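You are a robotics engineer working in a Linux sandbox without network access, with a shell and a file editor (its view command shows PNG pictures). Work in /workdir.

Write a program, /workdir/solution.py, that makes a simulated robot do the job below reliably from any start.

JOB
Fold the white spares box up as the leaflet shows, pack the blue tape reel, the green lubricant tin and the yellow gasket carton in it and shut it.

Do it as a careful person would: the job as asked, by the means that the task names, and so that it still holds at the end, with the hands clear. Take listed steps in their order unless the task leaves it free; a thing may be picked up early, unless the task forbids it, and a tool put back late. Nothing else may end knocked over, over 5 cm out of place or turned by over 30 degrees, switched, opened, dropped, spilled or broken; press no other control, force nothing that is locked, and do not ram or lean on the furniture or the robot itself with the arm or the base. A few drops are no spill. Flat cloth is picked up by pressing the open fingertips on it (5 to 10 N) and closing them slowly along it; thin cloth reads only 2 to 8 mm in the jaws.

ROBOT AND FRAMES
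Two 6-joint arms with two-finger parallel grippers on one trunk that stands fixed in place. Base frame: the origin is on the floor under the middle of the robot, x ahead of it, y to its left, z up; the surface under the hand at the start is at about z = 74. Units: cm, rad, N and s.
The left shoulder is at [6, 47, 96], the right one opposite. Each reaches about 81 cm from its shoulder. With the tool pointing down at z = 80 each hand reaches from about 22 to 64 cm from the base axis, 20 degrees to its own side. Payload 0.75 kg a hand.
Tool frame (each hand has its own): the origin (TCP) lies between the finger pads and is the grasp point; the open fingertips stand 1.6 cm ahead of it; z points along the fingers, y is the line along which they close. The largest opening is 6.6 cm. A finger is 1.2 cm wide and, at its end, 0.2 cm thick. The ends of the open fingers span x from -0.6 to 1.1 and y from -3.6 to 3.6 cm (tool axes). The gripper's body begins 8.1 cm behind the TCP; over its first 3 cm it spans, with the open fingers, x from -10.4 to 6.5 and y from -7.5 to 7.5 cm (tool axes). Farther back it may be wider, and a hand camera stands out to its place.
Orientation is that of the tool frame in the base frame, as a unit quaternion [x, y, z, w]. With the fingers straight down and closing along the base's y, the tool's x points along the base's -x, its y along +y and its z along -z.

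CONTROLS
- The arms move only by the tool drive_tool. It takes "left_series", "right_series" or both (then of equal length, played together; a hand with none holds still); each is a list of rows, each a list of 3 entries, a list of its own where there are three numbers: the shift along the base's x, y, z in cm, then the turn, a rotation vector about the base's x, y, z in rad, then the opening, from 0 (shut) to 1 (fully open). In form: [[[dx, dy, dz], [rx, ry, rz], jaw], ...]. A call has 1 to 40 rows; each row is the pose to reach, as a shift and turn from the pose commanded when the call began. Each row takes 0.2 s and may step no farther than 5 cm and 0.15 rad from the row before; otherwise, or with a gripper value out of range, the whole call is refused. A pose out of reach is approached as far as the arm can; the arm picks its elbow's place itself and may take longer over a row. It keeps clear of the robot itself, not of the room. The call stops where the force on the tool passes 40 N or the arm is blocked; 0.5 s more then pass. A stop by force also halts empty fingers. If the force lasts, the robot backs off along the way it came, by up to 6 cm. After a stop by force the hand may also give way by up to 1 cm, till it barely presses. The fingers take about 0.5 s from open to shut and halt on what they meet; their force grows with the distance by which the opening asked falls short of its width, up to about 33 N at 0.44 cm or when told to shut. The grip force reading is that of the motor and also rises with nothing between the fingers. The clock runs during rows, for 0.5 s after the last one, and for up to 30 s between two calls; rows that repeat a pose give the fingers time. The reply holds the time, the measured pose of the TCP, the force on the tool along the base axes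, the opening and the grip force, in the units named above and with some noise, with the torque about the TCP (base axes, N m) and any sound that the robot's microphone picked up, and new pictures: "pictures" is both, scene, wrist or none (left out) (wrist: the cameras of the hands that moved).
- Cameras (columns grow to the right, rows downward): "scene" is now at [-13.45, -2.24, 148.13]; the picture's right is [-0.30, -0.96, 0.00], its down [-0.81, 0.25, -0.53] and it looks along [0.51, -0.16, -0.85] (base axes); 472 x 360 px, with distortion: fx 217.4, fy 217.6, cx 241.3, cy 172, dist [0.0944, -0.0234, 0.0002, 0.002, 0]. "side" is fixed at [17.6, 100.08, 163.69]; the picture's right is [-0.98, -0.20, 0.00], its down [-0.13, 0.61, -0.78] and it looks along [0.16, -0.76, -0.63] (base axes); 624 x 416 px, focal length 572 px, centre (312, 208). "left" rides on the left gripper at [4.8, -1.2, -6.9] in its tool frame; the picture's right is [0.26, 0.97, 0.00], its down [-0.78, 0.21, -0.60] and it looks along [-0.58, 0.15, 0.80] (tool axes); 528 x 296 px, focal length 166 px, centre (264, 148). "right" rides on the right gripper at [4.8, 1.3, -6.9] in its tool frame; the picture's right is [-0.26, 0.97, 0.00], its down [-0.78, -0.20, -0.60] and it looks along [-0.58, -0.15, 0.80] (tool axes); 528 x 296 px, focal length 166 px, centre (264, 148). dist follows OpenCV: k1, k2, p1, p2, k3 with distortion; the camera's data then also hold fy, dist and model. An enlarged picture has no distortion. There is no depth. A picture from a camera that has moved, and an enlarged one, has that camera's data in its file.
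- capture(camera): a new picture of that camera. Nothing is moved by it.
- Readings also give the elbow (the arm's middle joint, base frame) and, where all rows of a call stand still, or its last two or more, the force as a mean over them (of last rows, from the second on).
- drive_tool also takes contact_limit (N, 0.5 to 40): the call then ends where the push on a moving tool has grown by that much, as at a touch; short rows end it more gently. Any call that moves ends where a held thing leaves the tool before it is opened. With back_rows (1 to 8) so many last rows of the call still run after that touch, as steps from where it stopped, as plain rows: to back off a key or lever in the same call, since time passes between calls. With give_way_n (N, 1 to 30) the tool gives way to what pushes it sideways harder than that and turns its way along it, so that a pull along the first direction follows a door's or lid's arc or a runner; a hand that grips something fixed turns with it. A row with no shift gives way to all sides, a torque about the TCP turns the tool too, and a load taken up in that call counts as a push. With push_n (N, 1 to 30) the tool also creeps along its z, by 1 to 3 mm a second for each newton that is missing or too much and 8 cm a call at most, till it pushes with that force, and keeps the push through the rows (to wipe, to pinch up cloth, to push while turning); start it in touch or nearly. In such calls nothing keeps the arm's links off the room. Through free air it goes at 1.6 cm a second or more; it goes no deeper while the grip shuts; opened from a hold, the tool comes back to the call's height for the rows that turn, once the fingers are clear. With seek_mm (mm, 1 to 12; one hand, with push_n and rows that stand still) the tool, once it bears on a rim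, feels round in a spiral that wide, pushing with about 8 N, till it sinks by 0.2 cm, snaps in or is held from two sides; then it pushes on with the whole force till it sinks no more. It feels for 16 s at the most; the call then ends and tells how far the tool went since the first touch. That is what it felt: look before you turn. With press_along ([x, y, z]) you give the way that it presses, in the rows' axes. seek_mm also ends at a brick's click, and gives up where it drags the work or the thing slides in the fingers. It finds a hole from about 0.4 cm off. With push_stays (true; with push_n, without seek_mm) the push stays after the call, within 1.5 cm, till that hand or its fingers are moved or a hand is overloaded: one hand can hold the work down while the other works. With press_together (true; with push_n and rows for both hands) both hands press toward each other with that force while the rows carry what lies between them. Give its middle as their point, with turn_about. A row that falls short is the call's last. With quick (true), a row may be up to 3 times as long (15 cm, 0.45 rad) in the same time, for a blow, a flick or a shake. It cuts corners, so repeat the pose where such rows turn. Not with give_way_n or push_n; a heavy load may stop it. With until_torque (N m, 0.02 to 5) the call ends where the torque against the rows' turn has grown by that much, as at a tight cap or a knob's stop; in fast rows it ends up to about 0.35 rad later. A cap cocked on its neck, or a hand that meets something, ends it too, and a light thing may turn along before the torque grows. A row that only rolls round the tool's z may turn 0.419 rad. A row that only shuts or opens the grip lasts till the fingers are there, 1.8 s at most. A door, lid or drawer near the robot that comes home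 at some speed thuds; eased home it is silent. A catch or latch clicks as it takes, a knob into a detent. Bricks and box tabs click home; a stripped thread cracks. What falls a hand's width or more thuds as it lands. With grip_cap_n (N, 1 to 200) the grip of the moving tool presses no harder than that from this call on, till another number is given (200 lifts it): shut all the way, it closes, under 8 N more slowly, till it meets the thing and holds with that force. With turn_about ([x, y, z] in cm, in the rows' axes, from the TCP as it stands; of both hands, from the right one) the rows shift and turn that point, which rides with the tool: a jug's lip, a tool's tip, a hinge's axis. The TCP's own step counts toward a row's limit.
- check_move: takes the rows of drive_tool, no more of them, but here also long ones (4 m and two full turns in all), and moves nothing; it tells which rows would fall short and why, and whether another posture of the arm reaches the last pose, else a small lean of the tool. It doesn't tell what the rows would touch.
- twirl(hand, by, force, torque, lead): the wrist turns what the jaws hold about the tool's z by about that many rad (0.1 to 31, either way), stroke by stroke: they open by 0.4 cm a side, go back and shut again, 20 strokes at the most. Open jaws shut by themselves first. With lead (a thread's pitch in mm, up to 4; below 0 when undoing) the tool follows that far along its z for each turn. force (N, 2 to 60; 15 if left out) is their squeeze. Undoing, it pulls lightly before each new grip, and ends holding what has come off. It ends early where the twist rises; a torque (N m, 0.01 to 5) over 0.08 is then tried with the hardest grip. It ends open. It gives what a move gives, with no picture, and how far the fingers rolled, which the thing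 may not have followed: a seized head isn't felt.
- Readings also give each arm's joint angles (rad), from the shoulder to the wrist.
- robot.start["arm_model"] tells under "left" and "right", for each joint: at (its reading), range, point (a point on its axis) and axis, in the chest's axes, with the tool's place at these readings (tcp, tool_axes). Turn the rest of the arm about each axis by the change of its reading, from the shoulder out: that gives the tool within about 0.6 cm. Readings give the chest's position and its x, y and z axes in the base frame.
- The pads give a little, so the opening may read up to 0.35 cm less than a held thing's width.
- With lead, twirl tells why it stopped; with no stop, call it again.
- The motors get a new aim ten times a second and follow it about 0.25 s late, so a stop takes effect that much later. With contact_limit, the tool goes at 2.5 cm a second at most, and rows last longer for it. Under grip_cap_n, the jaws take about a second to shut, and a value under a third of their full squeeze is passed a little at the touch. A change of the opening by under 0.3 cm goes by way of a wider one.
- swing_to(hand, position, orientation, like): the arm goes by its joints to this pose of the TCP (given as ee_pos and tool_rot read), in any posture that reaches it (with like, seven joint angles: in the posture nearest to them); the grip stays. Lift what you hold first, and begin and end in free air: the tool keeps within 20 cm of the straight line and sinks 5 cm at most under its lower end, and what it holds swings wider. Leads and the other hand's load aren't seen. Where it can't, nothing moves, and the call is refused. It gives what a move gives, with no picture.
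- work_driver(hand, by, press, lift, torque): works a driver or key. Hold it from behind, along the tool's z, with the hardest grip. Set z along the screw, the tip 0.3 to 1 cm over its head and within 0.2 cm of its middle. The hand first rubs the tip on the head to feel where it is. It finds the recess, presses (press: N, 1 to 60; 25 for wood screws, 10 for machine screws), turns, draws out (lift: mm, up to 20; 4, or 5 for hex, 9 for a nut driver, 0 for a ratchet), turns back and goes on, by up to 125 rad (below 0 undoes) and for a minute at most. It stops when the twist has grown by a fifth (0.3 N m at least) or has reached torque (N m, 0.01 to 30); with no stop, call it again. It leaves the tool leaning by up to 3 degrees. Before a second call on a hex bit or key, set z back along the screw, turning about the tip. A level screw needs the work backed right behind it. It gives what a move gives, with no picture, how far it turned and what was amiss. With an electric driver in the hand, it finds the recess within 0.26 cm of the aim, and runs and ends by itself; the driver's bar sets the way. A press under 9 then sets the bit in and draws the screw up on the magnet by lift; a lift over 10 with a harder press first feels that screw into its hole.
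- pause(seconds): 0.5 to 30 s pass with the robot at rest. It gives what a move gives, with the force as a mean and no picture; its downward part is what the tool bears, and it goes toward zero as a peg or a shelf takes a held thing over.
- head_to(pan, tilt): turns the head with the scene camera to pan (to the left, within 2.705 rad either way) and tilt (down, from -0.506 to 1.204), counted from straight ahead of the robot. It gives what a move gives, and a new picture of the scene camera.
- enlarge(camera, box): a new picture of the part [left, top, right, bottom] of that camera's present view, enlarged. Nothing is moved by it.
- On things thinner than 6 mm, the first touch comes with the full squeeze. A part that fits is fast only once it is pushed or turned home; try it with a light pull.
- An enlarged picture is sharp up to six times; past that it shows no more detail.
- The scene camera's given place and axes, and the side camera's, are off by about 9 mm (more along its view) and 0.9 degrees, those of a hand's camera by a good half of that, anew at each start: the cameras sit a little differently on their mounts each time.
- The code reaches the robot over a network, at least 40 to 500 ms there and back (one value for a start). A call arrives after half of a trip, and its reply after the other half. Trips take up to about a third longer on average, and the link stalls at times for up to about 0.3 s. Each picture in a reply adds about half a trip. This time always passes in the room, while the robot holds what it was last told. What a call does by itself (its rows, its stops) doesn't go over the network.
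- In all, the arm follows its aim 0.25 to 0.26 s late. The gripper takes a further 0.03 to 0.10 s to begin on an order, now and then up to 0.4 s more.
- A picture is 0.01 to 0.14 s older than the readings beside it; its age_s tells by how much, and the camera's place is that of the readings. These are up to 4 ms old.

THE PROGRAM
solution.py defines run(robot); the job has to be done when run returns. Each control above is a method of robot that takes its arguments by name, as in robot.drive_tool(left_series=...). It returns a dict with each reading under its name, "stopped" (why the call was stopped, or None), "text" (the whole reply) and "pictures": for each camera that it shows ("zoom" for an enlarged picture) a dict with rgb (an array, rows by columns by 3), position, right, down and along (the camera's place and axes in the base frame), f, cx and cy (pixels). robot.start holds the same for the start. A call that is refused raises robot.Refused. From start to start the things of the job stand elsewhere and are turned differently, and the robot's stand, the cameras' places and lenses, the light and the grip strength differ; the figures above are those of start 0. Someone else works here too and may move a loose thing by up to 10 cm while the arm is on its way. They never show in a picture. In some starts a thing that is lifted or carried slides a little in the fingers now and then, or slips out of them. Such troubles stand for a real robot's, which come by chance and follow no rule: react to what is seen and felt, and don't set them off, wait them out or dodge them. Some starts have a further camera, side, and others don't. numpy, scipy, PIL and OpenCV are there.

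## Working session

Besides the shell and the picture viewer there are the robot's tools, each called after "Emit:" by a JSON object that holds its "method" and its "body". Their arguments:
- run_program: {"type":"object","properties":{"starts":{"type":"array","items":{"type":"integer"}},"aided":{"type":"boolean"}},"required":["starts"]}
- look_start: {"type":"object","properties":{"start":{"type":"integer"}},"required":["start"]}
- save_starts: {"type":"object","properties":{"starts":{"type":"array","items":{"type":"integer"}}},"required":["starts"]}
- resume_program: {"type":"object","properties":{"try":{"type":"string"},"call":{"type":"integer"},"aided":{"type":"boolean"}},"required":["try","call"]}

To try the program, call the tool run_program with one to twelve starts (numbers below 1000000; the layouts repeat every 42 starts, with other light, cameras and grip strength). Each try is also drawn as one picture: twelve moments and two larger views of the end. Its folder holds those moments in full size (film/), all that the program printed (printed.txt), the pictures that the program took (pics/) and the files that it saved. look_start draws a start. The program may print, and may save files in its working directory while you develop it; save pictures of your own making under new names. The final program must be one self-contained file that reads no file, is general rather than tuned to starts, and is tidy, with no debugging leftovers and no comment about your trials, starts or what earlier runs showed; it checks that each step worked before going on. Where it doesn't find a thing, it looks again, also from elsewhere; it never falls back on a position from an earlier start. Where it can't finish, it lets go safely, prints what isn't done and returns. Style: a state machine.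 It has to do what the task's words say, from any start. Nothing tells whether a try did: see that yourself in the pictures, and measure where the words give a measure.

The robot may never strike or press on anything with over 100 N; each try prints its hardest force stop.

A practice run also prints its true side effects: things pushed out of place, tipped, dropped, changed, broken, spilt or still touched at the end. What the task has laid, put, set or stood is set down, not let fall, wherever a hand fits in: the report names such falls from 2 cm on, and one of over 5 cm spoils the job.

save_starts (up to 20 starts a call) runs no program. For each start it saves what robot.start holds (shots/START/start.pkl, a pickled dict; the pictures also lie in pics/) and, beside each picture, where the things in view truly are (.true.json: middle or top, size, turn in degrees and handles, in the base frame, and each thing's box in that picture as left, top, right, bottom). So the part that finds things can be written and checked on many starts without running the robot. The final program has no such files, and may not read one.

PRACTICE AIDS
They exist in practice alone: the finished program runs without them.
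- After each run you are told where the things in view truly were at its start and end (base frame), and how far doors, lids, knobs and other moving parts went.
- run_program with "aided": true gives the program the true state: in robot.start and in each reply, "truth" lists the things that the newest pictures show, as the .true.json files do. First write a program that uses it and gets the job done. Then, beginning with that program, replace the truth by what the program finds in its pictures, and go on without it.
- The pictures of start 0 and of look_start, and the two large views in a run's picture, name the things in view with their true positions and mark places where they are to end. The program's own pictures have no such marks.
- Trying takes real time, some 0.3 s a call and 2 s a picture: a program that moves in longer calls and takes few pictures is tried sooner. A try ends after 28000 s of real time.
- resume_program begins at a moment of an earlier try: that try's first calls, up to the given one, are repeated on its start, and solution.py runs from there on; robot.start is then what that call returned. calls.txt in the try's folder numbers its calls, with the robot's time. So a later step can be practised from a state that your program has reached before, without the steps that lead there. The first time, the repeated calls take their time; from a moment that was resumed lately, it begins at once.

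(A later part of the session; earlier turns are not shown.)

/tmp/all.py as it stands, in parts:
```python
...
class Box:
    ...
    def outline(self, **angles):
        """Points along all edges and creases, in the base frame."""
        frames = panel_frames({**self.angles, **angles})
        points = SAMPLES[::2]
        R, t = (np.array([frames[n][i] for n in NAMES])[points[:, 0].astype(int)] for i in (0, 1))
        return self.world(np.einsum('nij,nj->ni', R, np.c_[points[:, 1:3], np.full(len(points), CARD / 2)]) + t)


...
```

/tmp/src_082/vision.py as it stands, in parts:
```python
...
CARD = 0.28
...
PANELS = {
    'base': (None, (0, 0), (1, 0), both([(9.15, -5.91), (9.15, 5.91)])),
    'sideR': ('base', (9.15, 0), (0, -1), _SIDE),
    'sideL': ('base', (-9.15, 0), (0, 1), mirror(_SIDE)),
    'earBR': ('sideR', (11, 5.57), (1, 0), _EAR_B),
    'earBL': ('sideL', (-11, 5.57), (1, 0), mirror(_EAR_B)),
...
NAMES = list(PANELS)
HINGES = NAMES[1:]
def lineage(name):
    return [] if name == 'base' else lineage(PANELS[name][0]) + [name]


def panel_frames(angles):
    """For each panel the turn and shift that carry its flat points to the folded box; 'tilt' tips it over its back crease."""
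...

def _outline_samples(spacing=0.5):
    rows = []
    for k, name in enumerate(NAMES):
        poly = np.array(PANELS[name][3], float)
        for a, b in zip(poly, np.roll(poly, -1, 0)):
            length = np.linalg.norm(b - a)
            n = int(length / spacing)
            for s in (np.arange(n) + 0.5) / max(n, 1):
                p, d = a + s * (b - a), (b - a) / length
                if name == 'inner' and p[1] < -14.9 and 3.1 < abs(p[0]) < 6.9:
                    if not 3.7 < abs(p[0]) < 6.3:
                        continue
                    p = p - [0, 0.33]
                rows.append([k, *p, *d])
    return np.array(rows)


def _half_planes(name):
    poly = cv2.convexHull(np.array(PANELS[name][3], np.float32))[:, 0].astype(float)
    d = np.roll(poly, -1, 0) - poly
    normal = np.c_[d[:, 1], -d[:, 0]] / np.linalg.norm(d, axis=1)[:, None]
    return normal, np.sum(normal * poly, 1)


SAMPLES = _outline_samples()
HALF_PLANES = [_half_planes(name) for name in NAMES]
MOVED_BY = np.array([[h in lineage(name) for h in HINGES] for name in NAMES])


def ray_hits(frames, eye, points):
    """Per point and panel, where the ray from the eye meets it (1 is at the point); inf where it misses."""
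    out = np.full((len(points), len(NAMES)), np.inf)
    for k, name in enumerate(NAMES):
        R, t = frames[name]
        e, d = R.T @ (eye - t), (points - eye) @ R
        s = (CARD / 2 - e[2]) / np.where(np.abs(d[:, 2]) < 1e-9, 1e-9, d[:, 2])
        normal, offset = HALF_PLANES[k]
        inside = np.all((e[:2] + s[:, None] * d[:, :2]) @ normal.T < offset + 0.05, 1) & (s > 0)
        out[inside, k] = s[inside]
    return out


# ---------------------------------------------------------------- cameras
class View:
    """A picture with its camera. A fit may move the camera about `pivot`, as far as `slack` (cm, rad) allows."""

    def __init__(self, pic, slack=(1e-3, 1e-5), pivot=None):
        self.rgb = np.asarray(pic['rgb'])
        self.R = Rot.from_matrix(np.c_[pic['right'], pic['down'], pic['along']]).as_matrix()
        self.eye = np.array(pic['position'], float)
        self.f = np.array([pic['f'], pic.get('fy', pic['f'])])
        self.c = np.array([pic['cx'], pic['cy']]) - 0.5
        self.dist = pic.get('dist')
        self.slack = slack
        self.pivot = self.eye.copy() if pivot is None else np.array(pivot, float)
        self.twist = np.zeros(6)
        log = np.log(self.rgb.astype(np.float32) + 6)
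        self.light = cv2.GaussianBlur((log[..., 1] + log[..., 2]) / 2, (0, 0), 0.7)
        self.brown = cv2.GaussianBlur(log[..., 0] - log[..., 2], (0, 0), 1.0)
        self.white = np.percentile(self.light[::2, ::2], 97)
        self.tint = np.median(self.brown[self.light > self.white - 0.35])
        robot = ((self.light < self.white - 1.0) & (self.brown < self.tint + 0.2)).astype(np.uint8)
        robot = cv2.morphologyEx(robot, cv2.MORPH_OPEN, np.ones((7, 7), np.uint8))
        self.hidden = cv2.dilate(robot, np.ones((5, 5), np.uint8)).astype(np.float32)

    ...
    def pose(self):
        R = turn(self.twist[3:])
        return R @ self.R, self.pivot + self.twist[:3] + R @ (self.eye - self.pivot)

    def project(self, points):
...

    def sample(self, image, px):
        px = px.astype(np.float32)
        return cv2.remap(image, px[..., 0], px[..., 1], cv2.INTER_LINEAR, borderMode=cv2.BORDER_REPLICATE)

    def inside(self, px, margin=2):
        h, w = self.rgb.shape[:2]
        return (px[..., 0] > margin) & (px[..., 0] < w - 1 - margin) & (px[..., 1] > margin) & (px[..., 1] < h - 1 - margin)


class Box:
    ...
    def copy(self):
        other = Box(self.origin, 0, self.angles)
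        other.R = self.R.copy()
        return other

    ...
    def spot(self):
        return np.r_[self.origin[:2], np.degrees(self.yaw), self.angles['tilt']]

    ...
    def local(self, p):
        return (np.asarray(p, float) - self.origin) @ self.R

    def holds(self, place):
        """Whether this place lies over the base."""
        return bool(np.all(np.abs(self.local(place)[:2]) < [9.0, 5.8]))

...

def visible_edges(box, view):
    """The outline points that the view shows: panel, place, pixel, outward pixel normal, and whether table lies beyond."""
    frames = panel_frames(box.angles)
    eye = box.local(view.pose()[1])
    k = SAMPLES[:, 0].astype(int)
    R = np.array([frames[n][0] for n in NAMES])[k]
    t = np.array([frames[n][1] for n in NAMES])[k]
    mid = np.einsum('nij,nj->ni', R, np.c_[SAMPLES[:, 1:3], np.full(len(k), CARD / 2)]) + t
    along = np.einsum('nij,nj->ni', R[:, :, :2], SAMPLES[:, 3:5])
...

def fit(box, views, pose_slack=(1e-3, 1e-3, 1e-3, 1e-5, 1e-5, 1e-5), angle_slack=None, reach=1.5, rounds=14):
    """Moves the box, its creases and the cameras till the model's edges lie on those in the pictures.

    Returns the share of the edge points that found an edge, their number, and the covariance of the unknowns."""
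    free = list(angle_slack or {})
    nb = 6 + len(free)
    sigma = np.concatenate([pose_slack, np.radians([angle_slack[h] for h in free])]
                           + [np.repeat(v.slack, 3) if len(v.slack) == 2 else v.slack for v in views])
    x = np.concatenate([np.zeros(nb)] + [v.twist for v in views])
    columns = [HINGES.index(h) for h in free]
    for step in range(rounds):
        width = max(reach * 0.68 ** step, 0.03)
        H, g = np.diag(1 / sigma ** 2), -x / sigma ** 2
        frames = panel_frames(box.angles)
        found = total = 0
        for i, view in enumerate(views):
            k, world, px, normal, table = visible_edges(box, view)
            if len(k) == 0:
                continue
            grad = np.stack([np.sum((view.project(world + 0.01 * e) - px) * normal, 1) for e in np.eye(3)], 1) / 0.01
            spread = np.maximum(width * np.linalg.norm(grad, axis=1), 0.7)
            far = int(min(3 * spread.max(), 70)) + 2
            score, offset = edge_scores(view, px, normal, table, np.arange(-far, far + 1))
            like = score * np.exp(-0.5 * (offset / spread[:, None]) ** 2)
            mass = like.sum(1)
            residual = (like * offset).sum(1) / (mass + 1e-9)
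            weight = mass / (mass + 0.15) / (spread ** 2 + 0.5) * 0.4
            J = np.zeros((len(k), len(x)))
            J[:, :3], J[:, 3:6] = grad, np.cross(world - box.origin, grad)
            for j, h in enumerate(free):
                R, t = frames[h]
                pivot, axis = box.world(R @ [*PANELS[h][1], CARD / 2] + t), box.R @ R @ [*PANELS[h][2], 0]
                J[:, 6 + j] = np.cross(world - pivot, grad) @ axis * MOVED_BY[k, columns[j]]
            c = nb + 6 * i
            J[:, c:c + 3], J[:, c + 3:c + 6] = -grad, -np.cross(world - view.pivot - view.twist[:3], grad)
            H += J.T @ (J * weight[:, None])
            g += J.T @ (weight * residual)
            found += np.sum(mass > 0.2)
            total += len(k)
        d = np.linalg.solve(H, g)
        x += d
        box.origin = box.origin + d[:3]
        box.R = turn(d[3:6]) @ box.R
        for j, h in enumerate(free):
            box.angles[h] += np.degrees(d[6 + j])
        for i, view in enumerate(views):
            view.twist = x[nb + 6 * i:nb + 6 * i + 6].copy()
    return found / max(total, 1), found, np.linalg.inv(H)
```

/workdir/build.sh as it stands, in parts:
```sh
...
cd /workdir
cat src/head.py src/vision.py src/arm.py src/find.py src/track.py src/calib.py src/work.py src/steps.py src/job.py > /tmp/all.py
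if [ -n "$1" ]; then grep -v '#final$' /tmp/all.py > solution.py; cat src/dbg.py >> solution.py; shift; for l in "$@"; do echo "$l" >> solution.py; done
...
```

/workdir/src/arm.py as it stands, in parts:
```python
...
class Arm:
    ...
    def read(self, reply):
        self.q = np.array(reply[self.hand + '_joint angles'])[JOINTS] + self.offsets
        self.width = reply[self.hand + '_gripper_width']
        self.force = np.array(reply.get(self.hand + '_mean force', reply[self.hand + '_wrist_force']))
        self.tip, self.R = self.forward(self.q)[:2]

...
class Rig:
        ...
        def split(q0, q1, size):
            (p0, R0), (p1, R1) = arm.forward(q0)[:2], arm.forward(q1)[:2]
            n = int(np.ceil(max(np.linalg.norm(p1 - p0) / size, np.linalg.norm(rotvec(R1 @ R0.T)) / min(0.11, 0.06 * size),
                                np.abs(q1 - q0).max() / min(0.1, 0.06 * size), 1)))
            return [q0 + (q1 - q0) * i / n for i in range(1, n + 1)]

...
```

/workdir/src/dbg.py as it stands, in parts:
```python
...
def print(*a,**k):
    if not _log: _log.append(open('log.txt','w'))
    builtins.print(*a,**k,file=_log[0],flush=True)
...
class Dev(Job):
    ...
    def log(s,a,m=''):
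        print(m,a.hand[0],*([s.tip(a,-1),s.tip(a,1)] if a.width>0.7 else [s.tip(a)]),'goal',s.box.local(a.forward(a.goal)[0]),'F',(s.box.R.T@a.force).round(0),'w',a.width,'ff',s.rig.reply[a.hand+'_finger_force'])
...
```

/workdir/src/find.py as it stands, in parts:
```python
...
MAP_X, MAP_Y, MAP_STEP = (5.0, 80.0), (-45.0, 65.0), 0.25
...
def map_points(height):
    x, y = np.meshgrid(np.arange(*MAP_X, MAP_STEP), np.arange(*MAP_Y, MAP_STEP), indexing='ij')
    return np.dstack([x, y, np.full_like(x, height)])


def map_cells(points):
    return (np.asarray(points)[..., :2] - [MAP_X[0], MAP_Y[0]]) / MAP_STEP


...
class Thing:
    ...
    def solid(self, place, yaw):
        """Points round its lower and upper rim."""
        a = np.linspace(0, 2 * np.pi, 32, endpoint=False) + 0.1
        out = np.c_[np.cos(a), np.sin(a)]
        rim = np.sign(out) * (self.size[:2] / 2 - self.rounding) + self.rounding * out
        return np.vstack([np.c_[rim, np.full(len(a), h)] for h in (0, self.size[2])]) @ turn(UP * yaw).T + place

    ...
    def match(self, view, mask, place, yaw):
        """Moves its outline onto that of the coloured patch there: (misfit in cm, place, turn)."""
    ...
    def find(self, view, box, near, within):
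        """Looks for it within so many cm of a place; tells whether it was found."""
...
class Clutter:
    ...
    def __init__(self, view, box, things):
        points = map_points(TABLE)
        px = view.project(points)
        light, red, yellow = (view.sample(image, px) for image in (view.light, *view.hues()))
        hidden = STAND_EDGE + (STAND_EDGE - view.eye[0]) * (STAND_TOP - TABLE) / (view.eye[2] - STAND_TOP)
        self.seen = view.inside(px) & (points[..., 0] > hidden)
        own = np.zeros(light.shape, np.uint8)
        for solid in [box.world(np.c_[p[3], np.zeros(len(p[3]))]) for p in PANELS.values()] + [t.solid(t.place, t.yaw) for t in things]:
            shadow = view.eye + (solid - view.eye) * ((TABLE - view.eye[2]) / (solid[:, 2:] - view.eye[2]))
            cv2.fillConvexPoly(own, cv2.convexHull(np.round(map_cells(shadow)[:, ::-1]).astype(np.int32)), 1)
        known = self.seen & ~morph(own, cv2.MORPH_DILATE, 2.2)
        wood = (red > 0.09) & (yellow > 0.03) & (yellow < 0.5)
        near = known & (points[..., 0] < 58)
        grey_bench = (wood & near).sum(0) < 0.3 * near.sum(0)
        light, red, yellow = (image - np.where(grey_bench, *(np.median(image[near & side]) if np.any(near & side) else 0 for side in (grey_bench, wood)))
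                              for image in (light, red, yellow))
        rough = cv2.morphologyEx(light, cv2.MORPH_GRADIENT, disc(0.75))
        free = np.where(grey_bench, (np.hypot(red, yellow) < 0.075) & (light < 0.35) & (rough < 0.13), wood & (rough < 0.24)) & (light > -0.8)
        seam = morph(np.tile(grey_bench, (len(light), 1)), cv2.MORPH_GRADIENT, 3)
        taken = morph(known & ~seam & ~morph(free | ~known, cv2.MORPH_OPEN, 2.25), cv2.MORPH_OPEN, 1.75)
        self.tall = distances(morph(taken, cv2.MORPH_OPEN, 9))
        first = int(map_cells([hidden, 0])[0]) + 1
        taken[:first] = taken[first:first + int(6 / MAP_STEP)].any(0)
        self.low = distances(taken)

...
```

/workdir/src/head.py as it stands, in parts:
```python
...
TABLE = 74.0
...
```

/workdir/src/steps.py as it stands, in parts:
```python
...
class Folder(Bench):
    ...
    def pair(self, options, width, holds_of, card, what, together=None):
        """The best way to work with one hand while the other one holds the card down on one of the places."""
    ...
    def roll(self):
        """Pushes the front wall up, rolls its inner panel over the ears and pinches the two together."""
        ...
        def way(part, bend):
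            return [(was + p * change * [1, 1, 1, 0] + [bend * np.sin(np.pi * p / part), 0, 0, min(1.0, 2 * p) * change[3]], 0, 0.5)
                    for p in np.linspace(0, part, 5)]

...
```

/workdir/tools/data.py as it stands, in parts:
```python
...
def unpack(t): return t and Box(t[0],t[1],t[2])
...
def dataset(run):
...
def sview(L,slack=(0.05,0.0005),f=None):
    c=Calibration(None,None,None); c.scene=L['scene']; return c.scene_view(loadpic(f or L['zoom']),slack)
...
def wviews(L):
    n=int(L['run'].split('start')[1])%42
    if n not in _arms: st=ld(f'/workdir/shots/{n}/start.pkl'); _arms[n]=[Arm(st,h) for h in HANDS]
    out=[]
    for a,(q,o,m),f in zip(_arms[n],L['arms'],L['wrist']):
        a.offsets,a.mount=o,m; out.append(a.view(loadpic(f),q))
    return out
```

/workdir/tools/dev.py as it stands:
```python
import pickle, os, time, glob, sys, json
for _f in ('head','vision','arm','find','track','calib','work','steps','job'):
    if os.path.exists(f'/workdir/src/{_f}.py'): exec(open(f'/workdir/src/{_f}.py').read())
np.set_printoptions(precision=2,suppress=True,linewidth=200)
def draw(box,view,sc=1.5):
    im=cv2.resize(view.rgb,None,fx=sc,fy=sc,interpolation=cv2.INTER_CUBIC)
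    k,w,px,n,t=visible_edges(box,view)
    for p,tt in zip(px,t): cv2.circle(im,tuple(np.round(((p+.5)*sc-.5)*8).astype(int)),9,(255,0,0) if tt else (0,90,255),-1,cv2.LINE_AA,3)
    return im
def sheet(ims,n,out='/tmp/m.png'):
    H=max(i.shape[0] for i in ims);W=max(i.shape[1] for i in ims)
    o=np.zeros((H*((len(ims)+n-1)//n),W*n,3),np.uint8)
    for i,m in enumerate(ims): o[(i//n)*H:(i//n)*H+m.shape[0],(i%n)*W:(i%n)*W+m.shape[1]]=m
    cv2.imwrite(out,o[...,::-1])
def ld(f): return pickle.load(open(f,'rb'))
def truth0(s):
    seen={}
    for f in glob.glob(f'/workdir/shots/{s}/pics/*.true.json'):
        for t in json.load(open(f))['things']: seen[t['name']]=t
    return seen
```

View /tmp/m.png

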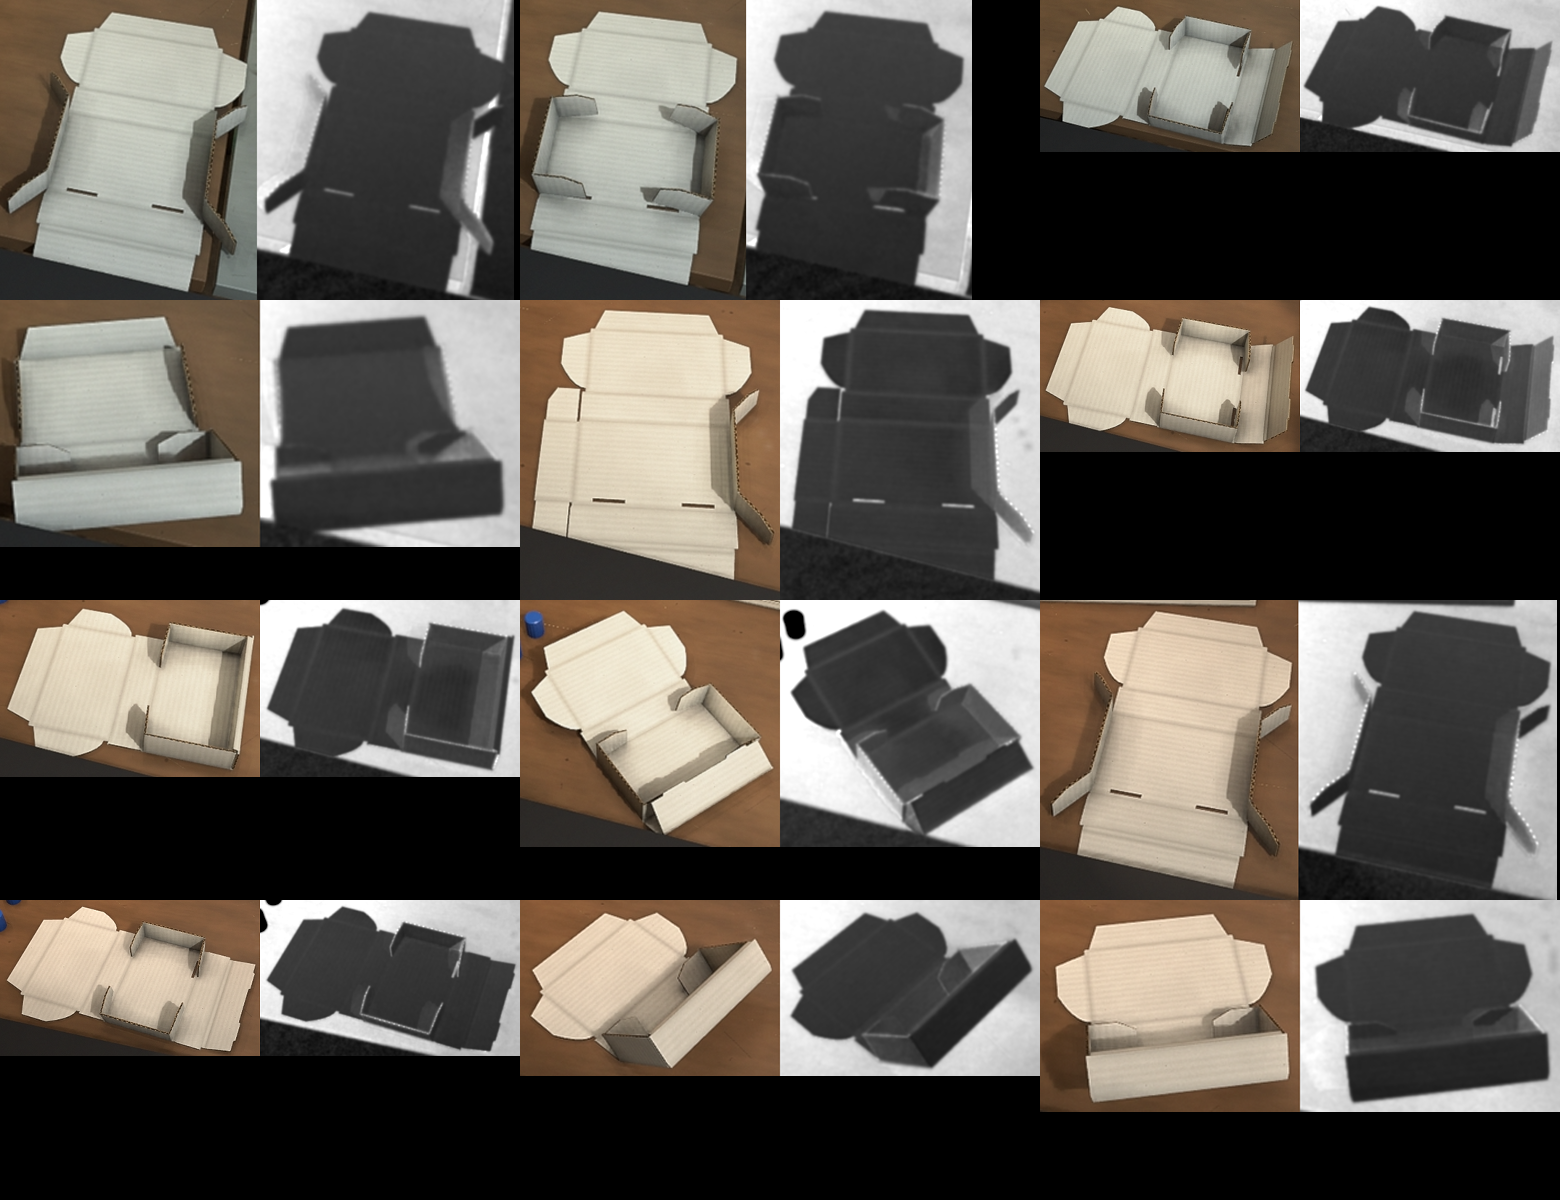

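```bash
cd /workdir; python3 - <<'E'
def sub(f,a,b,n=1):
    s=open(f).read(); assert s.count(a)>=1,(f,a); open(f,'w').write(s.replace(a,b) if n==0 else s.replace(a,b,n))
V='src/vision.py'
s=open(V).read()
i=s.index("def _outline_samples"); j=s.index("# ---------------------------------------------------------------- cameras")
s=s[:i]+'''def _half_planes(name):
    poly = cv2.convexHull(np.array(PANELS[name][3], np.float32))[:, 0].astype(float)
    d = np.roll(poly, -1, 0) - poly
    normal = np.c_[d[:, 1], -d[:, 0]] / np.linalg.norm(d, axis=1)[:, None]
    return np.resize(np.c_[normal, -np.sum(normal * poly, 1)], (7, 3)).T


HALF_PLANES = np.array([_half_planes(name) for name in NAMES])
MOVED_BY = np.array([[h in lineage(name) for h in HINGES] for name in NAMES])


def _outline_samples(spacing=0.5):
    """Points round each panel: (panel, u, v, direction along the edge, whether it is a cut edge and no crease)."""
    rows = []
    for k, name in enumerate(NAMES):
        poly = np.array(PANELS[name][3], float)
        for a, b in zip(poly, np.roll(poly, -1, 0)):
            length = np.linalg.norm(b - a)
            n = int(length / spacing)
            for s in (np.arange(n) + 0.5) / max(n, 1):
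                p, d = a + s * (b - a), (b - a) / length
                if name == 'inner' and p[1] < -14.9 and 3.1 < abs(p[0]) < 6.9:
                    if not 3.7 < abs(p[0]) < 6.3:
                        continue
                    p = p - [0, 0.33]
                beyond = np.r_[p + 0.06 * np.array([d[1], -d[0]]), 1]
                rows.append([k, *p, *d, not np.all(beyond @ HALF_PLANES < 0, 1).any()])
    return np.array(rows)


SAMPLES = _outline_samples()


def ray_hits(turns, shifts, eye, points):
    """Per point and panel, where the ray from the eye meets it (1 is at the point); inf where it misses."""
    e, d = (eye - shifts)[:, None] @ turns, (points - eye) @ turns
    s = (CARD / 2 - e[..., 2]) / np.where(np.abs(d[..., 2]) < 1e-9, 1e-9, d[..., 2])
    hit = e + s[..., None] * d
    hit[..., 2] = 1
    return np.where(np.all(hit @ HALF_PLANES < 0.05, 2) & (s > 0), s, np.inf).T


'''+s[j:]
i=s.index("def visible_edges"); j=s.index("def fit(")
s=s[:i]+'''ON_WOOD, TO_DARK, ON_CARD = range(3)       # what lies beyond an edge
ALL_PANELS = np.ones(len(NAMES), bool)


def visible_edges(box, view, panels=ALL_PANELS):
    """The outline points of these panels that the view shows: panel, place, pixel, pixel normal and kind of edge."""
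    frames = panel_frames(box.angles)
    turns, shifts = (np.array([frames[name][i] for name in NAMES]) for i in (0, 1))
    camera, eye = view.pose()
    eye = box.local(eye)
    samples = SAMPLES[panels[SAMPLES[:, 0].astype(int)]]
    k = samples[:, 0].astype(int)
    face = turns[k, :, 2]
    mid = np.einsum('nij,nj->ni', turns[k, :, :2], samples[:, 1:3]) + CARD / 2 * face + shifts[k]
    along = np.einsum('nij,nj->ni', turns[k, :, :2], samples[:, 3:5])
    span = np.linalg.norm(eye - mid, axis=1)
    ray = (eye - mid) / span[:, None]
    facing = np.sum(face * ray, 1)
    cut = (samples[:, 5] > 0) & (np.sum(np.cross(along, face) * ray, 1) > 0.35)
    face = face * np.sign(facing)[:, None]
    out = np.cross(along, ray) * np.sign(facing)[:, None]
    out /= np.linalg.norm(out, axis=1)[:, None] + 1e-9
    hits = ray_hits(turns, shifts, eye, np.vstack([mid + by * out for by in (-0.1, 0.15, 0.45)])).reshape(3, len(k), -1)
    hits[0, np.arange(len(k)), k] = np.inf
    before, beyond = (hits[0].min(1) - 1) * span, (hits[1:].min((0, 2)) - 1) * span
    seen = (before > -0.12) & (beyond > 1.2) & ((np.abs(facing) > 0.15) | cut)
    table = np.isinf(beyond)
    wood = table & view.over_wood(box.world(mid))
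    kind = np.where(wood, ON_WOOD, np.where(table | cut, TO_DARK, ON_CARD))
    own_side = seen & ((np.abs(facing) > 0.15) | np.isfinite(before))
    far_side = seen & cut & ~table      # a cut edge is a dark strip, so it has a second border against card
    rows = np.r_[np.flatnonzero(own_side), np.flatnonzero(far_side)]
    sides = np.repeat([1, -1], [own_side.sum(), far_side.sum()])[:, None]
    point = mid[rows] + sides * face[rows] * CARD / 2
    world = box.world(point)
    px = view.project(world)
    normal, tangent = (view.project(box.world(point + 0.05 * way[rows])) - px for way in (out, along))
    tangent /= np.linalg.norm(tangent, axis=1)[:, None] + 1e-9
    normal -= tangent * np.sum(normal * tangent, 1)[:, None]
    normal *= sides / (np.linalg.norm(normal, axis=1)[:, None] + 1e-9)
    clear = view.inside(px) & ((world - view.pose()[1]) @ camera[:, 2] > 2) & (view.sample(view.hidden, px[None])[0] < 0.5)
    return k[rows][clear], world[clear], px[clear], normal[clear], kind[rows][clear]


def edge_scores(view, px, normal, kind, far):
    """How much each of the steps, so far either way along the normal, looks like the card's edge (0 to 1), and where it is."""
    steps = np.arange(-far, far + 1)
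    line = px[:, None] + np.arange(-far - 4, far + 5)[None, :, None] * normal[:, None]
    light, brown = view.sample(view.light, line), view.sample(view.brown, line)

    def at(a, d):
        return a[:, 4 + d:4 + d + len(steps)]

    def ramp(a, low, high):
        return np.clip((a - low) / (high - low), 0, 1)

    drop = at(light, -1) - at(light, 1)
    browner = np.maximum(at(brown, 3), at(brown, 4)) - at(brown, -3)
    kind = kind[:, None]
    strength = np.choose(kind, [np.maximum(drop, at(brown, 1) - at(brown, -1)), drop, np.abs(drop)])
    pale = at(brown, -3) < view.tint + 0.25
    score = np.choose(kind, [ramp(browner, 0.08, 0.23) * ramp(strength, 0, 0.25), 0.8 * ramp(strength, 0.04, 0.25) * pale,
                             0.5 * ramp(strength, 0.02, 0.12) * pale * (np.abs(browner) < 0.25)])
    left, right = np.roll(strength, 1, 1), np.roll(strength, -1, 1)
    peak = (strength >= left) & (strength > right)
    peak[:, [0, -1]] = False
    shift = np.clip(0.5 * (left - right) / np.minimum(left + right - 2 * strength, -1e-6), -0.5, 0.5)
    return score * peak * view.inside(line[:, 4:-4]), steps + shift


'''+s[j:]
s=s.replace("angle_slack=None, reach=1.5, rounds=14):","angle_slack=None, reach=1.5, rounds=14, panels=ALL_PANELS):")
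s=s.replace("k, world, px, normal, table = visible_edges(box, view)","k, world, px, normal, kind = visible_edges(box, view, panels)")
s=s.replace("edge_scores(view, px, normal, table, np.arange(-far, far + 1))","edge_scores(view, px, normal, kind, far)")
s=s.replace("    columns = [HINGES.index(h) for h in free]\n","")
s=s.replace("@ axis * MOVED_BY[k, columns[j]]","@ axis * box.moved_by(h)[k]")
s=s.replace("            box.angles[h] += np.degrees(d[6 + j])","            box.bend({h: box.angles[h] + np.degrees(d[6 + j])})")
s=s.replace('''    def holds(self, place):''','''    def bend(self, angles):
        """Sets creases; a box that is tipped onto its lid stays on it."""
        self.angles.update(angles)
        if self.angles['tilt']:
            self.angles['tilt'] = self.angles['back'] or 0.1
        return self

    def moved_by(self, hinge):
        """For each panel, how it turns with this crease (1, 0 or -1)."""
        return MOVED_BY[:, HINGES.index(hinge)] - 1.0 * (hinge == 'back' and self.angles['tilt'] != 0)

    def holds(self, place):''')
s=s.replace('''    def sample(self, image, px):
        px = px.astype(np.float32)
''','''    def on_table(self, points):
        """Where the table is behind these points."""
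        eye = self.pose()[1]
        return eye + (points - eye) * ((TABLE - eye[2]) / (points[..., 2:] - eye[2]))

    def over_wood(self, points):
        return self.on_table(points)[..., 1] > self.wood_edge

    def sample(self, image, px):
        if px.size == 0:
            return np.zeros(px.shape[:-1])
        px = px.astype(np.float32)
''')
s=s.replace("        self.slack = slack\n","        self.slack, self.wood_edge = slack, -np.inf\n")
open(V,'w').write(s)
F='src/find.py'
sub(F,'''            shadow = view.eye + (solid - view.eye) * ((TABLE - view.eye[2]) / (solid[:, 2:] - view.eye[2]))
            cv2.fillConvexPoly(own, cv2.convexHull(np.round(map_cells(shadow)[:, ::-1]).astype(np.int32)), 1)''','''            cv2.fillConvexPoly(own, cv2.convexHull(np.round(map_cells(view.on_table(solid))[:, ::-1]).astype(np.int32)), 1)''')
sub(F,'''        light, red, yellow = (image - np.where(grey_bench''','''        self.wood_edge = MAP_Y[0] + MAP_STEP * np.argmax(np.cumsum(np.where(grey_bench, 1, -1) * near.any(0)))
        light, red, yellow = (image - np.where(grey_bench''')
E
cat > src/track.py <<'E'


# ---------------------------------------------------------------- following the box
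RANGES = {'side': (-2, 106), 'earB': (-56, 118), 'earF': (-56, 118), 'fron': (-2, 94), 'top': (-2, 102), 'inne': (-2, 108),
          'back': (-2, 94), 'lid': (-10, 100), 'wing': (-2, 116), 'flap': (-2, 98)}
EDGE_ODDS = np.array([[0.3, 4.0], [0.45, 3.0], [0.75, 1.6]])      # by kind of edge: if none is seen, and more for a clear one
SLIDING = (3, 3, 1e-3, 1e-5, 1e-5, 0.1)


class Sight:
    """What one picture says about the box: its edges, and a map of the table that tells card (+) from wood (-)."""

    def __init__(self, view, clutter):
        self.view, view.wood_edge = view, clutter.wood_edge
        self.near_clutter = clutter.low < 0.5
        self.chart()

    def chart(self):
        view, points = self.view, map_points(TABLE)
        px = view.project(points)
        light, brown, hidden = (view.sample(image, px) for image in (view.light - view.white, view.brown - view.tint, view.hidden))
        grey = np.clip((0.3 - brown) / 0.1, -1, 1)
        card = np.where(points[..., 1] > view.wood_edge + 1, grey, np.minimum(grey, np.clip((light + 0.3) / 0.1, -0.1, 1)))
        ahead = (points - view.eye) @ view.R[:, 2] > 2
        self.card = (card * (view.inside(px) & ahead & (hidden < 0.5) & ~self.near_clutter)).astype(np.float32)

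    def shape(self, box):
        """The cells of the map that the box hides."""
        mask = np.zeros(self.card.shape, np.uint8)
        for name, (R, t) in panel_frames(box.angles).items():
            corners = np.c_[PANELS[name][3], np.full(len(PANELS[name][3]), CARD / 2)] @ R.T + t
            cells = map_cells(self.view.on_table(box.world(corners)))[:, ::-1]
            cv2.fillPoly(mask, [np.round(16 * cells).astype(np.int32)], 1, shift=4)
        return mask

    def place(self, box, turns, within):
        """The box slid by up to so many cm and turned by one of the turns so that it covers most card, and that area."""
        best, far = (-np.inf, None), int(within / MAP_STEP)
        card = np.pad(self.card, far)
        for by in turns:
            there = box.at(*box.spot + [0, 0, by, 0])
            mask = self.shape(there)
            j, i, width, height = cv2.boundingRect(mask)
            area = cv2.matchTemplate(card[i:i + height + 2 * far, j:j + width + 2 * far], mask[i:i + height, j:j + width].astype(np.float32), cv2.TM_CCORR)
            cell = np.unravel_index(np.argmax(area), area.shape)
            there.origin[:2] += (np.array(cell) - far) * MAP_STEP
            best = max(best, (area[cell] * MAP_STEP ** 2, there), key=lambda b: b[0])
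        return best

    def support(self, box, panels=ALL_PANELS, spread=1.0):
        """The log of the odds that the picture shows the box like this."""
        _, _, px, normal, kind = visible_edges(box, self.view, panels)
        score, offset = edge_scores(self.view, px, normal, kind, int(2 * spread) + 2)
        clear = (score * np.exp(-0.5 * (offset / spread) ** 2)).max(1)
        return np.log(EDGE_ODDS[kind, 0] + EDGE_ODDS[kind, 1] * clear).sum() + 1.5 * MAP_STEP ** 2 * self.card[self.shape(box) > 0].sum()


def track(box, sights, outcomes, loose, wide=False):
    """The box as the sights show it, the head's first, and the share of its edges found.

    The outcomes are the sets of angles that are expected; the loose creases may have given a little."""
    scene, unsure = sights[0], [h for h in HINGES if any(h in outcome for outcome in outcomes)]
    guesses = [box.copy().bend(outcome) for outcome in outcomes] + [box]
    if box.angles['back'] > 20:
        guesses.append(box.at(*box.spot[:3], 0 if box.angles['tilt'] else box.angles['back']))
    turns, within = (np.arange(-180, 180, 5), 24) if wide else (np.arange(-16, 17, 4), 11)
    _, found = max((scene.place(guess, turns, within) for guess in guesses), key=lambda b: b[0])
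    steady = np.all([found.moved_by(h) == 0 for h in unsure] + [ALL_PANELS], 0)
    fit(found, [scene.view], SLIDING, reach=0.8, rounds=8, panels=steady)
    used = [scene]
    for sight in sights[1:]:
        share, count, _ = fit(found.copy(), [sight.view], reach=2.0, rounds=11, panels=steady)
        if share > 0.5 and count > 30:
            sight.chart()
            used.append(sight)

    def odds(trial, panels=ALL_PANELS, spread=1.0):
        surprise = sum(min(3.0, *(((trial.angles[h] - guess.angles[h]) / 8) ** 2 / 2 for guess in guesses)) for h in unsure)
        return sum(sight.support(trial, panels, spread) for sight in used) - surprise

    def scanned(trial):
        for hinge in unsure * min(2, len(unsure)):
            trials = [trial] + [trial.copy().bend({hinge: a}) for a in np.arange(*RANGES[hinge[:4]], 4.0)]
            trial = max(trials, key=lambda t: odds(t, trial.moved_by(hinge) != 0, 1.4))
        return trial

    starts = sorted((found.copy().bend({h: guess.angles[h] for h in unsure}) for guess in guesses), key=lambda t: -odds(t, spread=2.5))
    trials = [scanned(start) for start in starts[:1 + (len(unsure) > 1)]]
    slack = {**dict.fromkeys(loose, 3.0), **dict.fromkeys(unsure, 5.0)}
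    shares = [fit(trial, [sight.view for sight in used], SLIDING, slack, reach=0.4, rounds=8)[0] for trial in trials]
    return max(zip(trials, shares), key=lambda pair: odds(pair[0]))
E
cat > tools/trk.py <<'E'
exec(open('/workdir/tools/data.py').read())
FR=[dict(front=0,top=0,inner=12),dict(front=22,top=30,inner=13),dict(front=52,top=55,inner=22),dict(front=52,top=56,inner=52),dict(front=89,top=79,inner=100)]
def outcomes(L):
    if 'outcomes' in L: return L['outcomes']
    u=L['unsure']; k=list(u)
    if not u: return []
    if 'lid' in u: return [dict(back=87,lid=92,flap=86),dict(back=70,lid=35,flap=60)]
    if 'front' in u: return FR
    if 'back' in u: return [dict(back=43)]
    if k[0].startswith('ear'): return [{k[0]:86,k[1]:84}]
    if u[k[0]][1]<40: return [{k[0]:12}]
    if k[0].startswith('side'): return [{k[0]:92,'earB'+k[0][-1]:-38,'earF'+k[0][-1]:-38}]
    return [{k[0]:55 if k[0]=='flap' else 97}]
_cl={}
def clutter(run):
    if run not in _cl:
        import types
        m=sys.modules['sol']=types.ModuleType('sol'); m.__dict__.update(globals())
        c=ld(f'/workdir/runs/{run}/base.pkl')[0]
        if not hasattr(c,'wood_edge'): c.wood_edge={'0':-25,'9':-20,'10':-20,'23':-10}[run.split('start')[1]]
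        _cl[run]=c
    return _cl[run]
def one(L,wrist=True):
    b,t=unpack(L['before']),unpack(L['true']); c=clutter(L['run'])
    views=[sview(L)]+(wviews(L) if wrist else [])
    for v in views[1:]: v.slack=(1.0,0.03); v.pivot=v.eye.copy()
    loose=[h for h in HINGES if b.angles[h]>5]
    got,share=track(b,[Sight(v,c) for v in views],outcomes(L),loose)
    return b,t,got,share,views
if __name__=='__main__':
    for run in sys.argv[2:]:
        for i,L in enumerate(dataset(run)):
            if not L['true']: continue
            t0=time.time(); b,t,got,share,_=one(L,int(sys.argv[1])); e=got.spot-t.spot; e[2]=(e[2]+180)%360-180
            U_={h for o in outcomes(L) for h in o}
            print(run[-3:],i,f'{time.time()-t0:.1f}s {share:.2f}',e.round(1),' '.join(f'{h} {t.angles[h]:.0f}{got.angles[h]-t.angles[h]:+.0f}' for h in HINGES if h in U_ or abs(got.angles[h]-t.angles[h])>5),flush=True)
E
sed -i 's/for p,tt in zip(px,t): cv2.circle(im,\(.*\),9,(255,0,0) if tt else (0,90,255)/for p,tt in zip(px,t): cv2.circle(im,\1,9,[(255,0,0),(0,200,0),(0,90,255)][tt]/' tools/dev.py
export OMP_NUM_THREADS=1; time python3 tools/trk.py 0 082_start23
```

```text
t23 0 0.3s 0.99 [-0.  0. -1.  0.] 
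t23 1 0.3s 0.99 [-0.  0. -1.  0.] 
t23 2 0.3s 0.99 [-0.  0. -1.  0.] 
t23 3 0.3s 0.99 [-0.  0. -1.  0.] 
t23 4 0.3s 0.99 [-0.  0. -1.  0.] 
t23 5 0.3s 0.92 [-0.3  0.2 -0.9  0. ] 
t23 6 0.5s 0.89 [-0.3  0.2 -0.7  0. ] sideL 15-3
t23 7 2.8s 0.78 [-0.3  0.1 -0.8  0. ] sideL 92-2 earBL -39+1 earFL -39-2
t23 8 0.3s 0.85 [-0.2  0.3 -0.7  0. ] 
t23 9 0.5s 0.86 [-0.2  0.3 -0.7  0. ] sideR 0+2
t23 10 0.6s 0.83 [-0.2  0.3 -1.3  0. ] sideR 0+3
t23 11 0.5s 0.93 [-0.2  0.3 -0.8  0. ] sideR -0+1
t23 12 0.4s 0.94 [-0.2  0.3 -1.1  0. ] sideR 0+2
t23 13 0.6s 0.93 [-0.2  0.2 -1.2  0. ] sideR 0+2
t23 14 0.4s 0.94 [-0.3  0.3 -0.8  0. ] sideR 0+2
t23 15 0.5s 0.93 [-0.2  0.3 -0.8  0. ] sideR 4+0
t23 16 0.5s 0.93 [-0.2  0.3 -0.8  0. ] sideR 12-2
t23 17 0.2s 0.85 [-0.2  0.2 -0.9  0. ] 
t23 18 2.2s 0.89 [-0.2  0.2 -0.9  0. ] sideR 94-1 earBR -42-0 earFR -42-2
t23 19 0.2s 0.80 [-0.2  0.2 -0.8  0. ] 
t23 20 1.6s 0.71 [-0.3  0.1 -1.   0. ] sideL 90-2 earFL 87-1
t23 21 0.3s 0.73 [-0.3  0.2 -1.   0. ] 
t23 22 1.5s 0.84 [-0.2  0.1 -0.7  0. ] sideR 87+4 earFR 93+2
t23 23 2.0s 0.88 [-0.3  0.2 -1.1  0. ] sideR 79-1 earBR 74+1
t23 24 2.1s 0.90 [-0.3  0.2 -1.   0. ] sideR 76-1 earBR 80+1
t23 25 1.8s 0.90 [-0.3  0.2 -0.9  0. ] sideR 76-1 earBR 83+1
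t23 26 1.7s 0.91 [-0.3  0.2 -0.8  0. ] sideL 80-2 earBL 83+2
t23 27 2.2s 0.91 [-0.3  0.2 -0.9  0. ] sideR 76-1 earBR 75+1
t23 28 1.9s 0.93 [-0.3  0.2 -0.9  0. ] sideR 76-1 earBR 88+0
t23 29 0.3s 0.73 [-0.3  0.3 -0.7  0. ] 
t23 30 0.3s 0.73 [-0.3  0.3 -0.8  0. ] 
t23 31 0.2s 0.74 [-0.2  0.4 -1.   0. ] 
t23 32 0.5s 0.74 [-0.2  0.4 -0.6  0. ] earBR 75+11 inner 1+0
t23 33 0.4s 0.80 [-0.2  0.3 -0.7  0. ] inner 7-2
t23 34 0.6s 0.86 [-0.3  0.3 -0.4  0. ] inner 11-5
t23 35 2.7s 0.89 [-0.1  0.4 -0.4  0. ] front 20-2 top 23+3 inner 14-5
t23 36 0.3s 0.82 [-0.2  0.3 -0.7  0. ] 
t23 37 2.2s 0.85 [-0.3  0.3 -0.8  0. ] front 51-4 top 56+33 inner 52-34
t23 38 0.3s 0.86 [-0.4  0.3 -0.8  0. ] inner 52+5
t23 39 0.3s 0.84 [-0.2  0.3 -0.7  0. ] inner 52+5
t23 40 2.3s 0.97 [-0.3  0.4 -1.   0. ] front 89-4 top 79+12 inner 100-45
t23 41 0.2s 0.86 [-0.3  0.3 -1.1  0. ] 
t23 42 0.7s 0.88 [-0.3  0.3 -0.4 -0.6] earBR 89-12 back 42-1
t23 43 0.3s 0.93 [-0.2  0.4 -0.8 -0.8] 
t23 44 0.6s 0.95 [-0.4  0.4 -0.9  0.2] flap 0+5
t23 45 0.6s 0.96 [-0.3  0.4 -0.8 -0.2] flap 1+2
t23 46 0.7s 0.93 [-0.3  0.4 -1.1 -0.3] flap 1+2
t23 47 0.5s 0.91 [-0.3  0.4 -1.  -0.3] flap 0+1
t23 48 0.6s 0.90 [-0.3  0.3 -0.9 -0. ] flap 1+4
t23 49 0.7s 0.91 [-0.2  0.4 -0.7 -0.5] flap 10-0
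t23 50 0.6s 0.93 [-0.3  0.3 -0.8 -0.4] flap 55-5
t23 51 0.4s 0.94 [-0.1  0.4 -1.3 -1.7] 
t23 52 0.6s 0.88 [-0.3  0.3 -0.9 -0.3] wingL -0+11
t23 53 0.8s 0.88 [-0.3  0.4 -1.2 -0.5] wingL 8-1
t23 54 0.6s 0.79 [-0.2  0.4 -1.1 -0.5] wingL 96-4
t23 55 0.5s 0.82 [-0.3  0.4 -0.6 -0.5] wingR 6+0
t23 56 0.5s 0.82 [-0.1  0.4 -0.9 -0.9] wingR 16-9
t23 57 0.5s 0.82 [-0.3  0.5 -0.8 -0.4] wingR 100-1
t23 58 0.3s 0.83 [-0.3  0.3 -0.9  0. ] 
t23 59 0.4s 0.82 [-0.3  0.3 -0.9  0. ] 
t23 60 0.4s 0.82 [-0.3  0.3 -1.3  0. ] 
t23 61 0.4s 0.81 [-0.3  0.3 -1.4  0. ] 
t23 62 2.3s 0.66 [-0.2  0.2 -0.9  0. ] back 86-2 lid 83+2 flap 92-28
real	0m51.886s
user	0m48.307s
sys	0m0.998s
```

```bash
cd /workdir; export OMP_NUM_THREADS=1; cat > tools/bad.py <<'E'
import sys,re
import numpy as np
n=0;E=[]
for f in sys.argv[1:]:
  for l in open(f):
    m=re.match(r'(\S+) (\d+) (\S+)s (\S+) \[(.*?)\](.*)',l)
    if not m: print(l.rstrip()); continue
    e=np.array(m[5].split(),float); n+=1; E.append(e)
    errs=re.findall(r'(\w+) (-?\d+)([+-]\d+)',m[6])
    bad=[x for x in errs if abs(int(x[2]))>(3 if abs(int(x[1]))<18 else 6)]
    if bad or float(m[4])<0.65 or np.abs(e/[0.7,0.7,2.2,3]).max()>1: print(l.rstrip())
print(n,np.mean(E,0).round(2),np.std(E,0).round(2))
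E
python3 tools/trk.py 1 082_start23 082_start10 > /tmp/a.txt & python3 tools/trk.py 1 082_start0 082_start9 > /tmp/b.txt; wait; python3 tools/bad.py /tmp/a.txt /tmp/b.txt
```

```text
t23 20 4.5s 0.61 [-0.3  0.1 -1.   0. ] sideL 90-2 earFL 87-84
t23 34 0.9s 0.85 [-0.3  0.3 -0.4  0. ] inner 11-5
t23 35 5.8s 0.81 [-0.1  0.4 -0.4  0. ] front 20-1 top 23+3 inner 14-5
t23 37 4.0s 0.86 [-0.3  0.3 -0.8  0. ] front 51-3 top 56+8 inner 52-4
t23 40 4.2s 0.77 [-0.3  0.4 -1.   0. ] front 89-3 top 79+14 inner 100-4
t23 42 1.1s 0.78 [-0.3  0.3 -0.5 -0.6] earBR 89-13 back 42-1
t23 48 1.2s 0.84 [-0.3  0.3 -0.9 -0. ] flap 1+4
t23 62 4.4s 0.66 [-0.2  0.2 -0.9  0. ] back 86-2 lid 83+2 flap 92-28
t10 10 0.9s 0.89 [ 0.1 -0.1  0.5  0. ] sideR 16+4
t10 11 7.8s 0.75 [ 0.  -0.1  0.1  0. ] sideR 94+0 earBR -42-1 earFR -42+40
t10 20 3.3s 0.83 [ 0.1 -0.   8.1  0. ] front 58-10 top 76-8 inner 41-26
t10 21 3.7s 0.79 [-0.  -0.1  0.4  0. ] front 52+3 top 55-12 inner 27+10
t10 22 5.9s 0.72 [ 0.  -0.1  0.   0. ] front 90-1 top 76-68 inner 102+11
rt0 12 4.9s 0.66 [ 0.1 -0.   0.5  0. ] sideL 92-2 earBL -36-7 earFL 83-0
rt0 19 4.2s 0.74 [0.2 0.1 0.4 0. ] front 24-2 top 23+4 inner 12-6
rt0 21 4.0s 0.75 [0.  0.1 0.5 0. ] earFR 93-5 front 52+4 top 49-45 inner 12+43
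rt0 26 4.3s 0.77 [0.1 0.1 0.5 0. ] front 90-2 top 70-37 inner 108-11
rt0 27 0.2s 0.58 [0.1 0.  0.3 0. ]
rt0 28 0.6s 0.25 [-0.1 -0.8  5.5  0. ] front 42+53 top 46+24 inner 51+57 back -0+4
rt0 30 0.8s 0.71 [0.  0.  0.2 0. ] sideR 76+10 back 17+0
rt9 21 1.2s 0.84 [-0.3 -0.1 -0.7  0. ] inner 8-5
rt9 22 1.0s 0.83 [-0.2 -0.1 -0.7  0. ] inner 13-5
rt9 24 5.8s 0.79 [-0.3 -0.  -0.4  0. ] front 24+1 top 22-15 inner 14+11
rt9 26 6.2s 0.84 [-0.3 -0.  -0.5  0. ] front 89-2 top 80-45 inner 99+6
rt9 30 0.8s 0.70 [-1.  -0.3 -0.8  2.8] flap 0+37
230 [-0.12  0.03 -0.3  -0.45] [0.17 0.18 0.88 0.66]
```

```bash
cd /workdir; cat > tools/shw.py <<'E'
__name__='x'
exec(open('/workdir/tools/trk.py').read())
ims=[]
for a in sys.argv[1:]:
    run,i=a.split(':'); L=dataset(run)[int(i)]; b,t,got,share,views=one(L)
    print(a,share,{h:(round(t.angles[h]),round(got.angles[h])) for h in HINGES if abs(t.angles[h]-got.angles[h])>3},[v.twist for v in views])
    for v in (views+views)[:3]:
        px=v.project(got.outline()); lo=np.maximum(px.min(0)-12,0).astype(int); hi=(px.max(0)+12).astype(int); hi=np.minimum(hi,v.rgb.shape[1::-1])
        s=min(520/(hi-lo)[0],400/(hi-lo)[1]); im=draw(got,v,s); ims.append(im[int(lo[1]*s):int(hi[1]*s),int(lo[0]*s):int(hi[0]*s)])
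sheet(ims,3)
E
python3 tools/shw.py 082_start9:30 082_start23:20 082_start9:22
```

```text
082_start9:30 0.7049180327868853 {'flap': (0, 38)} [array([-0., -0., -0.,  0.,  0., -0.]), array([-0.43, -0.52, -0.36, -0.  ,  0.01,  0.  ]), array([ 0.56,  0.22,  0.09, -0.01, -0.03,  0.01])]
082_start23:20 0.6141522029372497 {'earFL': (87, 2)} [array([-0.  ,  0.  , -0.02,  0.  ,  0.  ,  0.  ]), array([ 0.4 , -0.47, -0.05,  0.  ,  0.  ,  0.  ]), array([-0.04,  0.34, -0.16, -0.  , -0.  ,  0.  ])]
082_start9:22 0.8294209702660407 {'earFR': (84, 88), 'inner': (13, 8)} [array([ 0.  ,  0.  , -0.06, -0.  ,  0.  ,  0.  ]), array([-0.08, -0.36, -0.16,  0.01, -0.  ,  0.01]), array([ 0.22,  0.61,  0.02, -0.  ,  0.01, -0.  ])]
```

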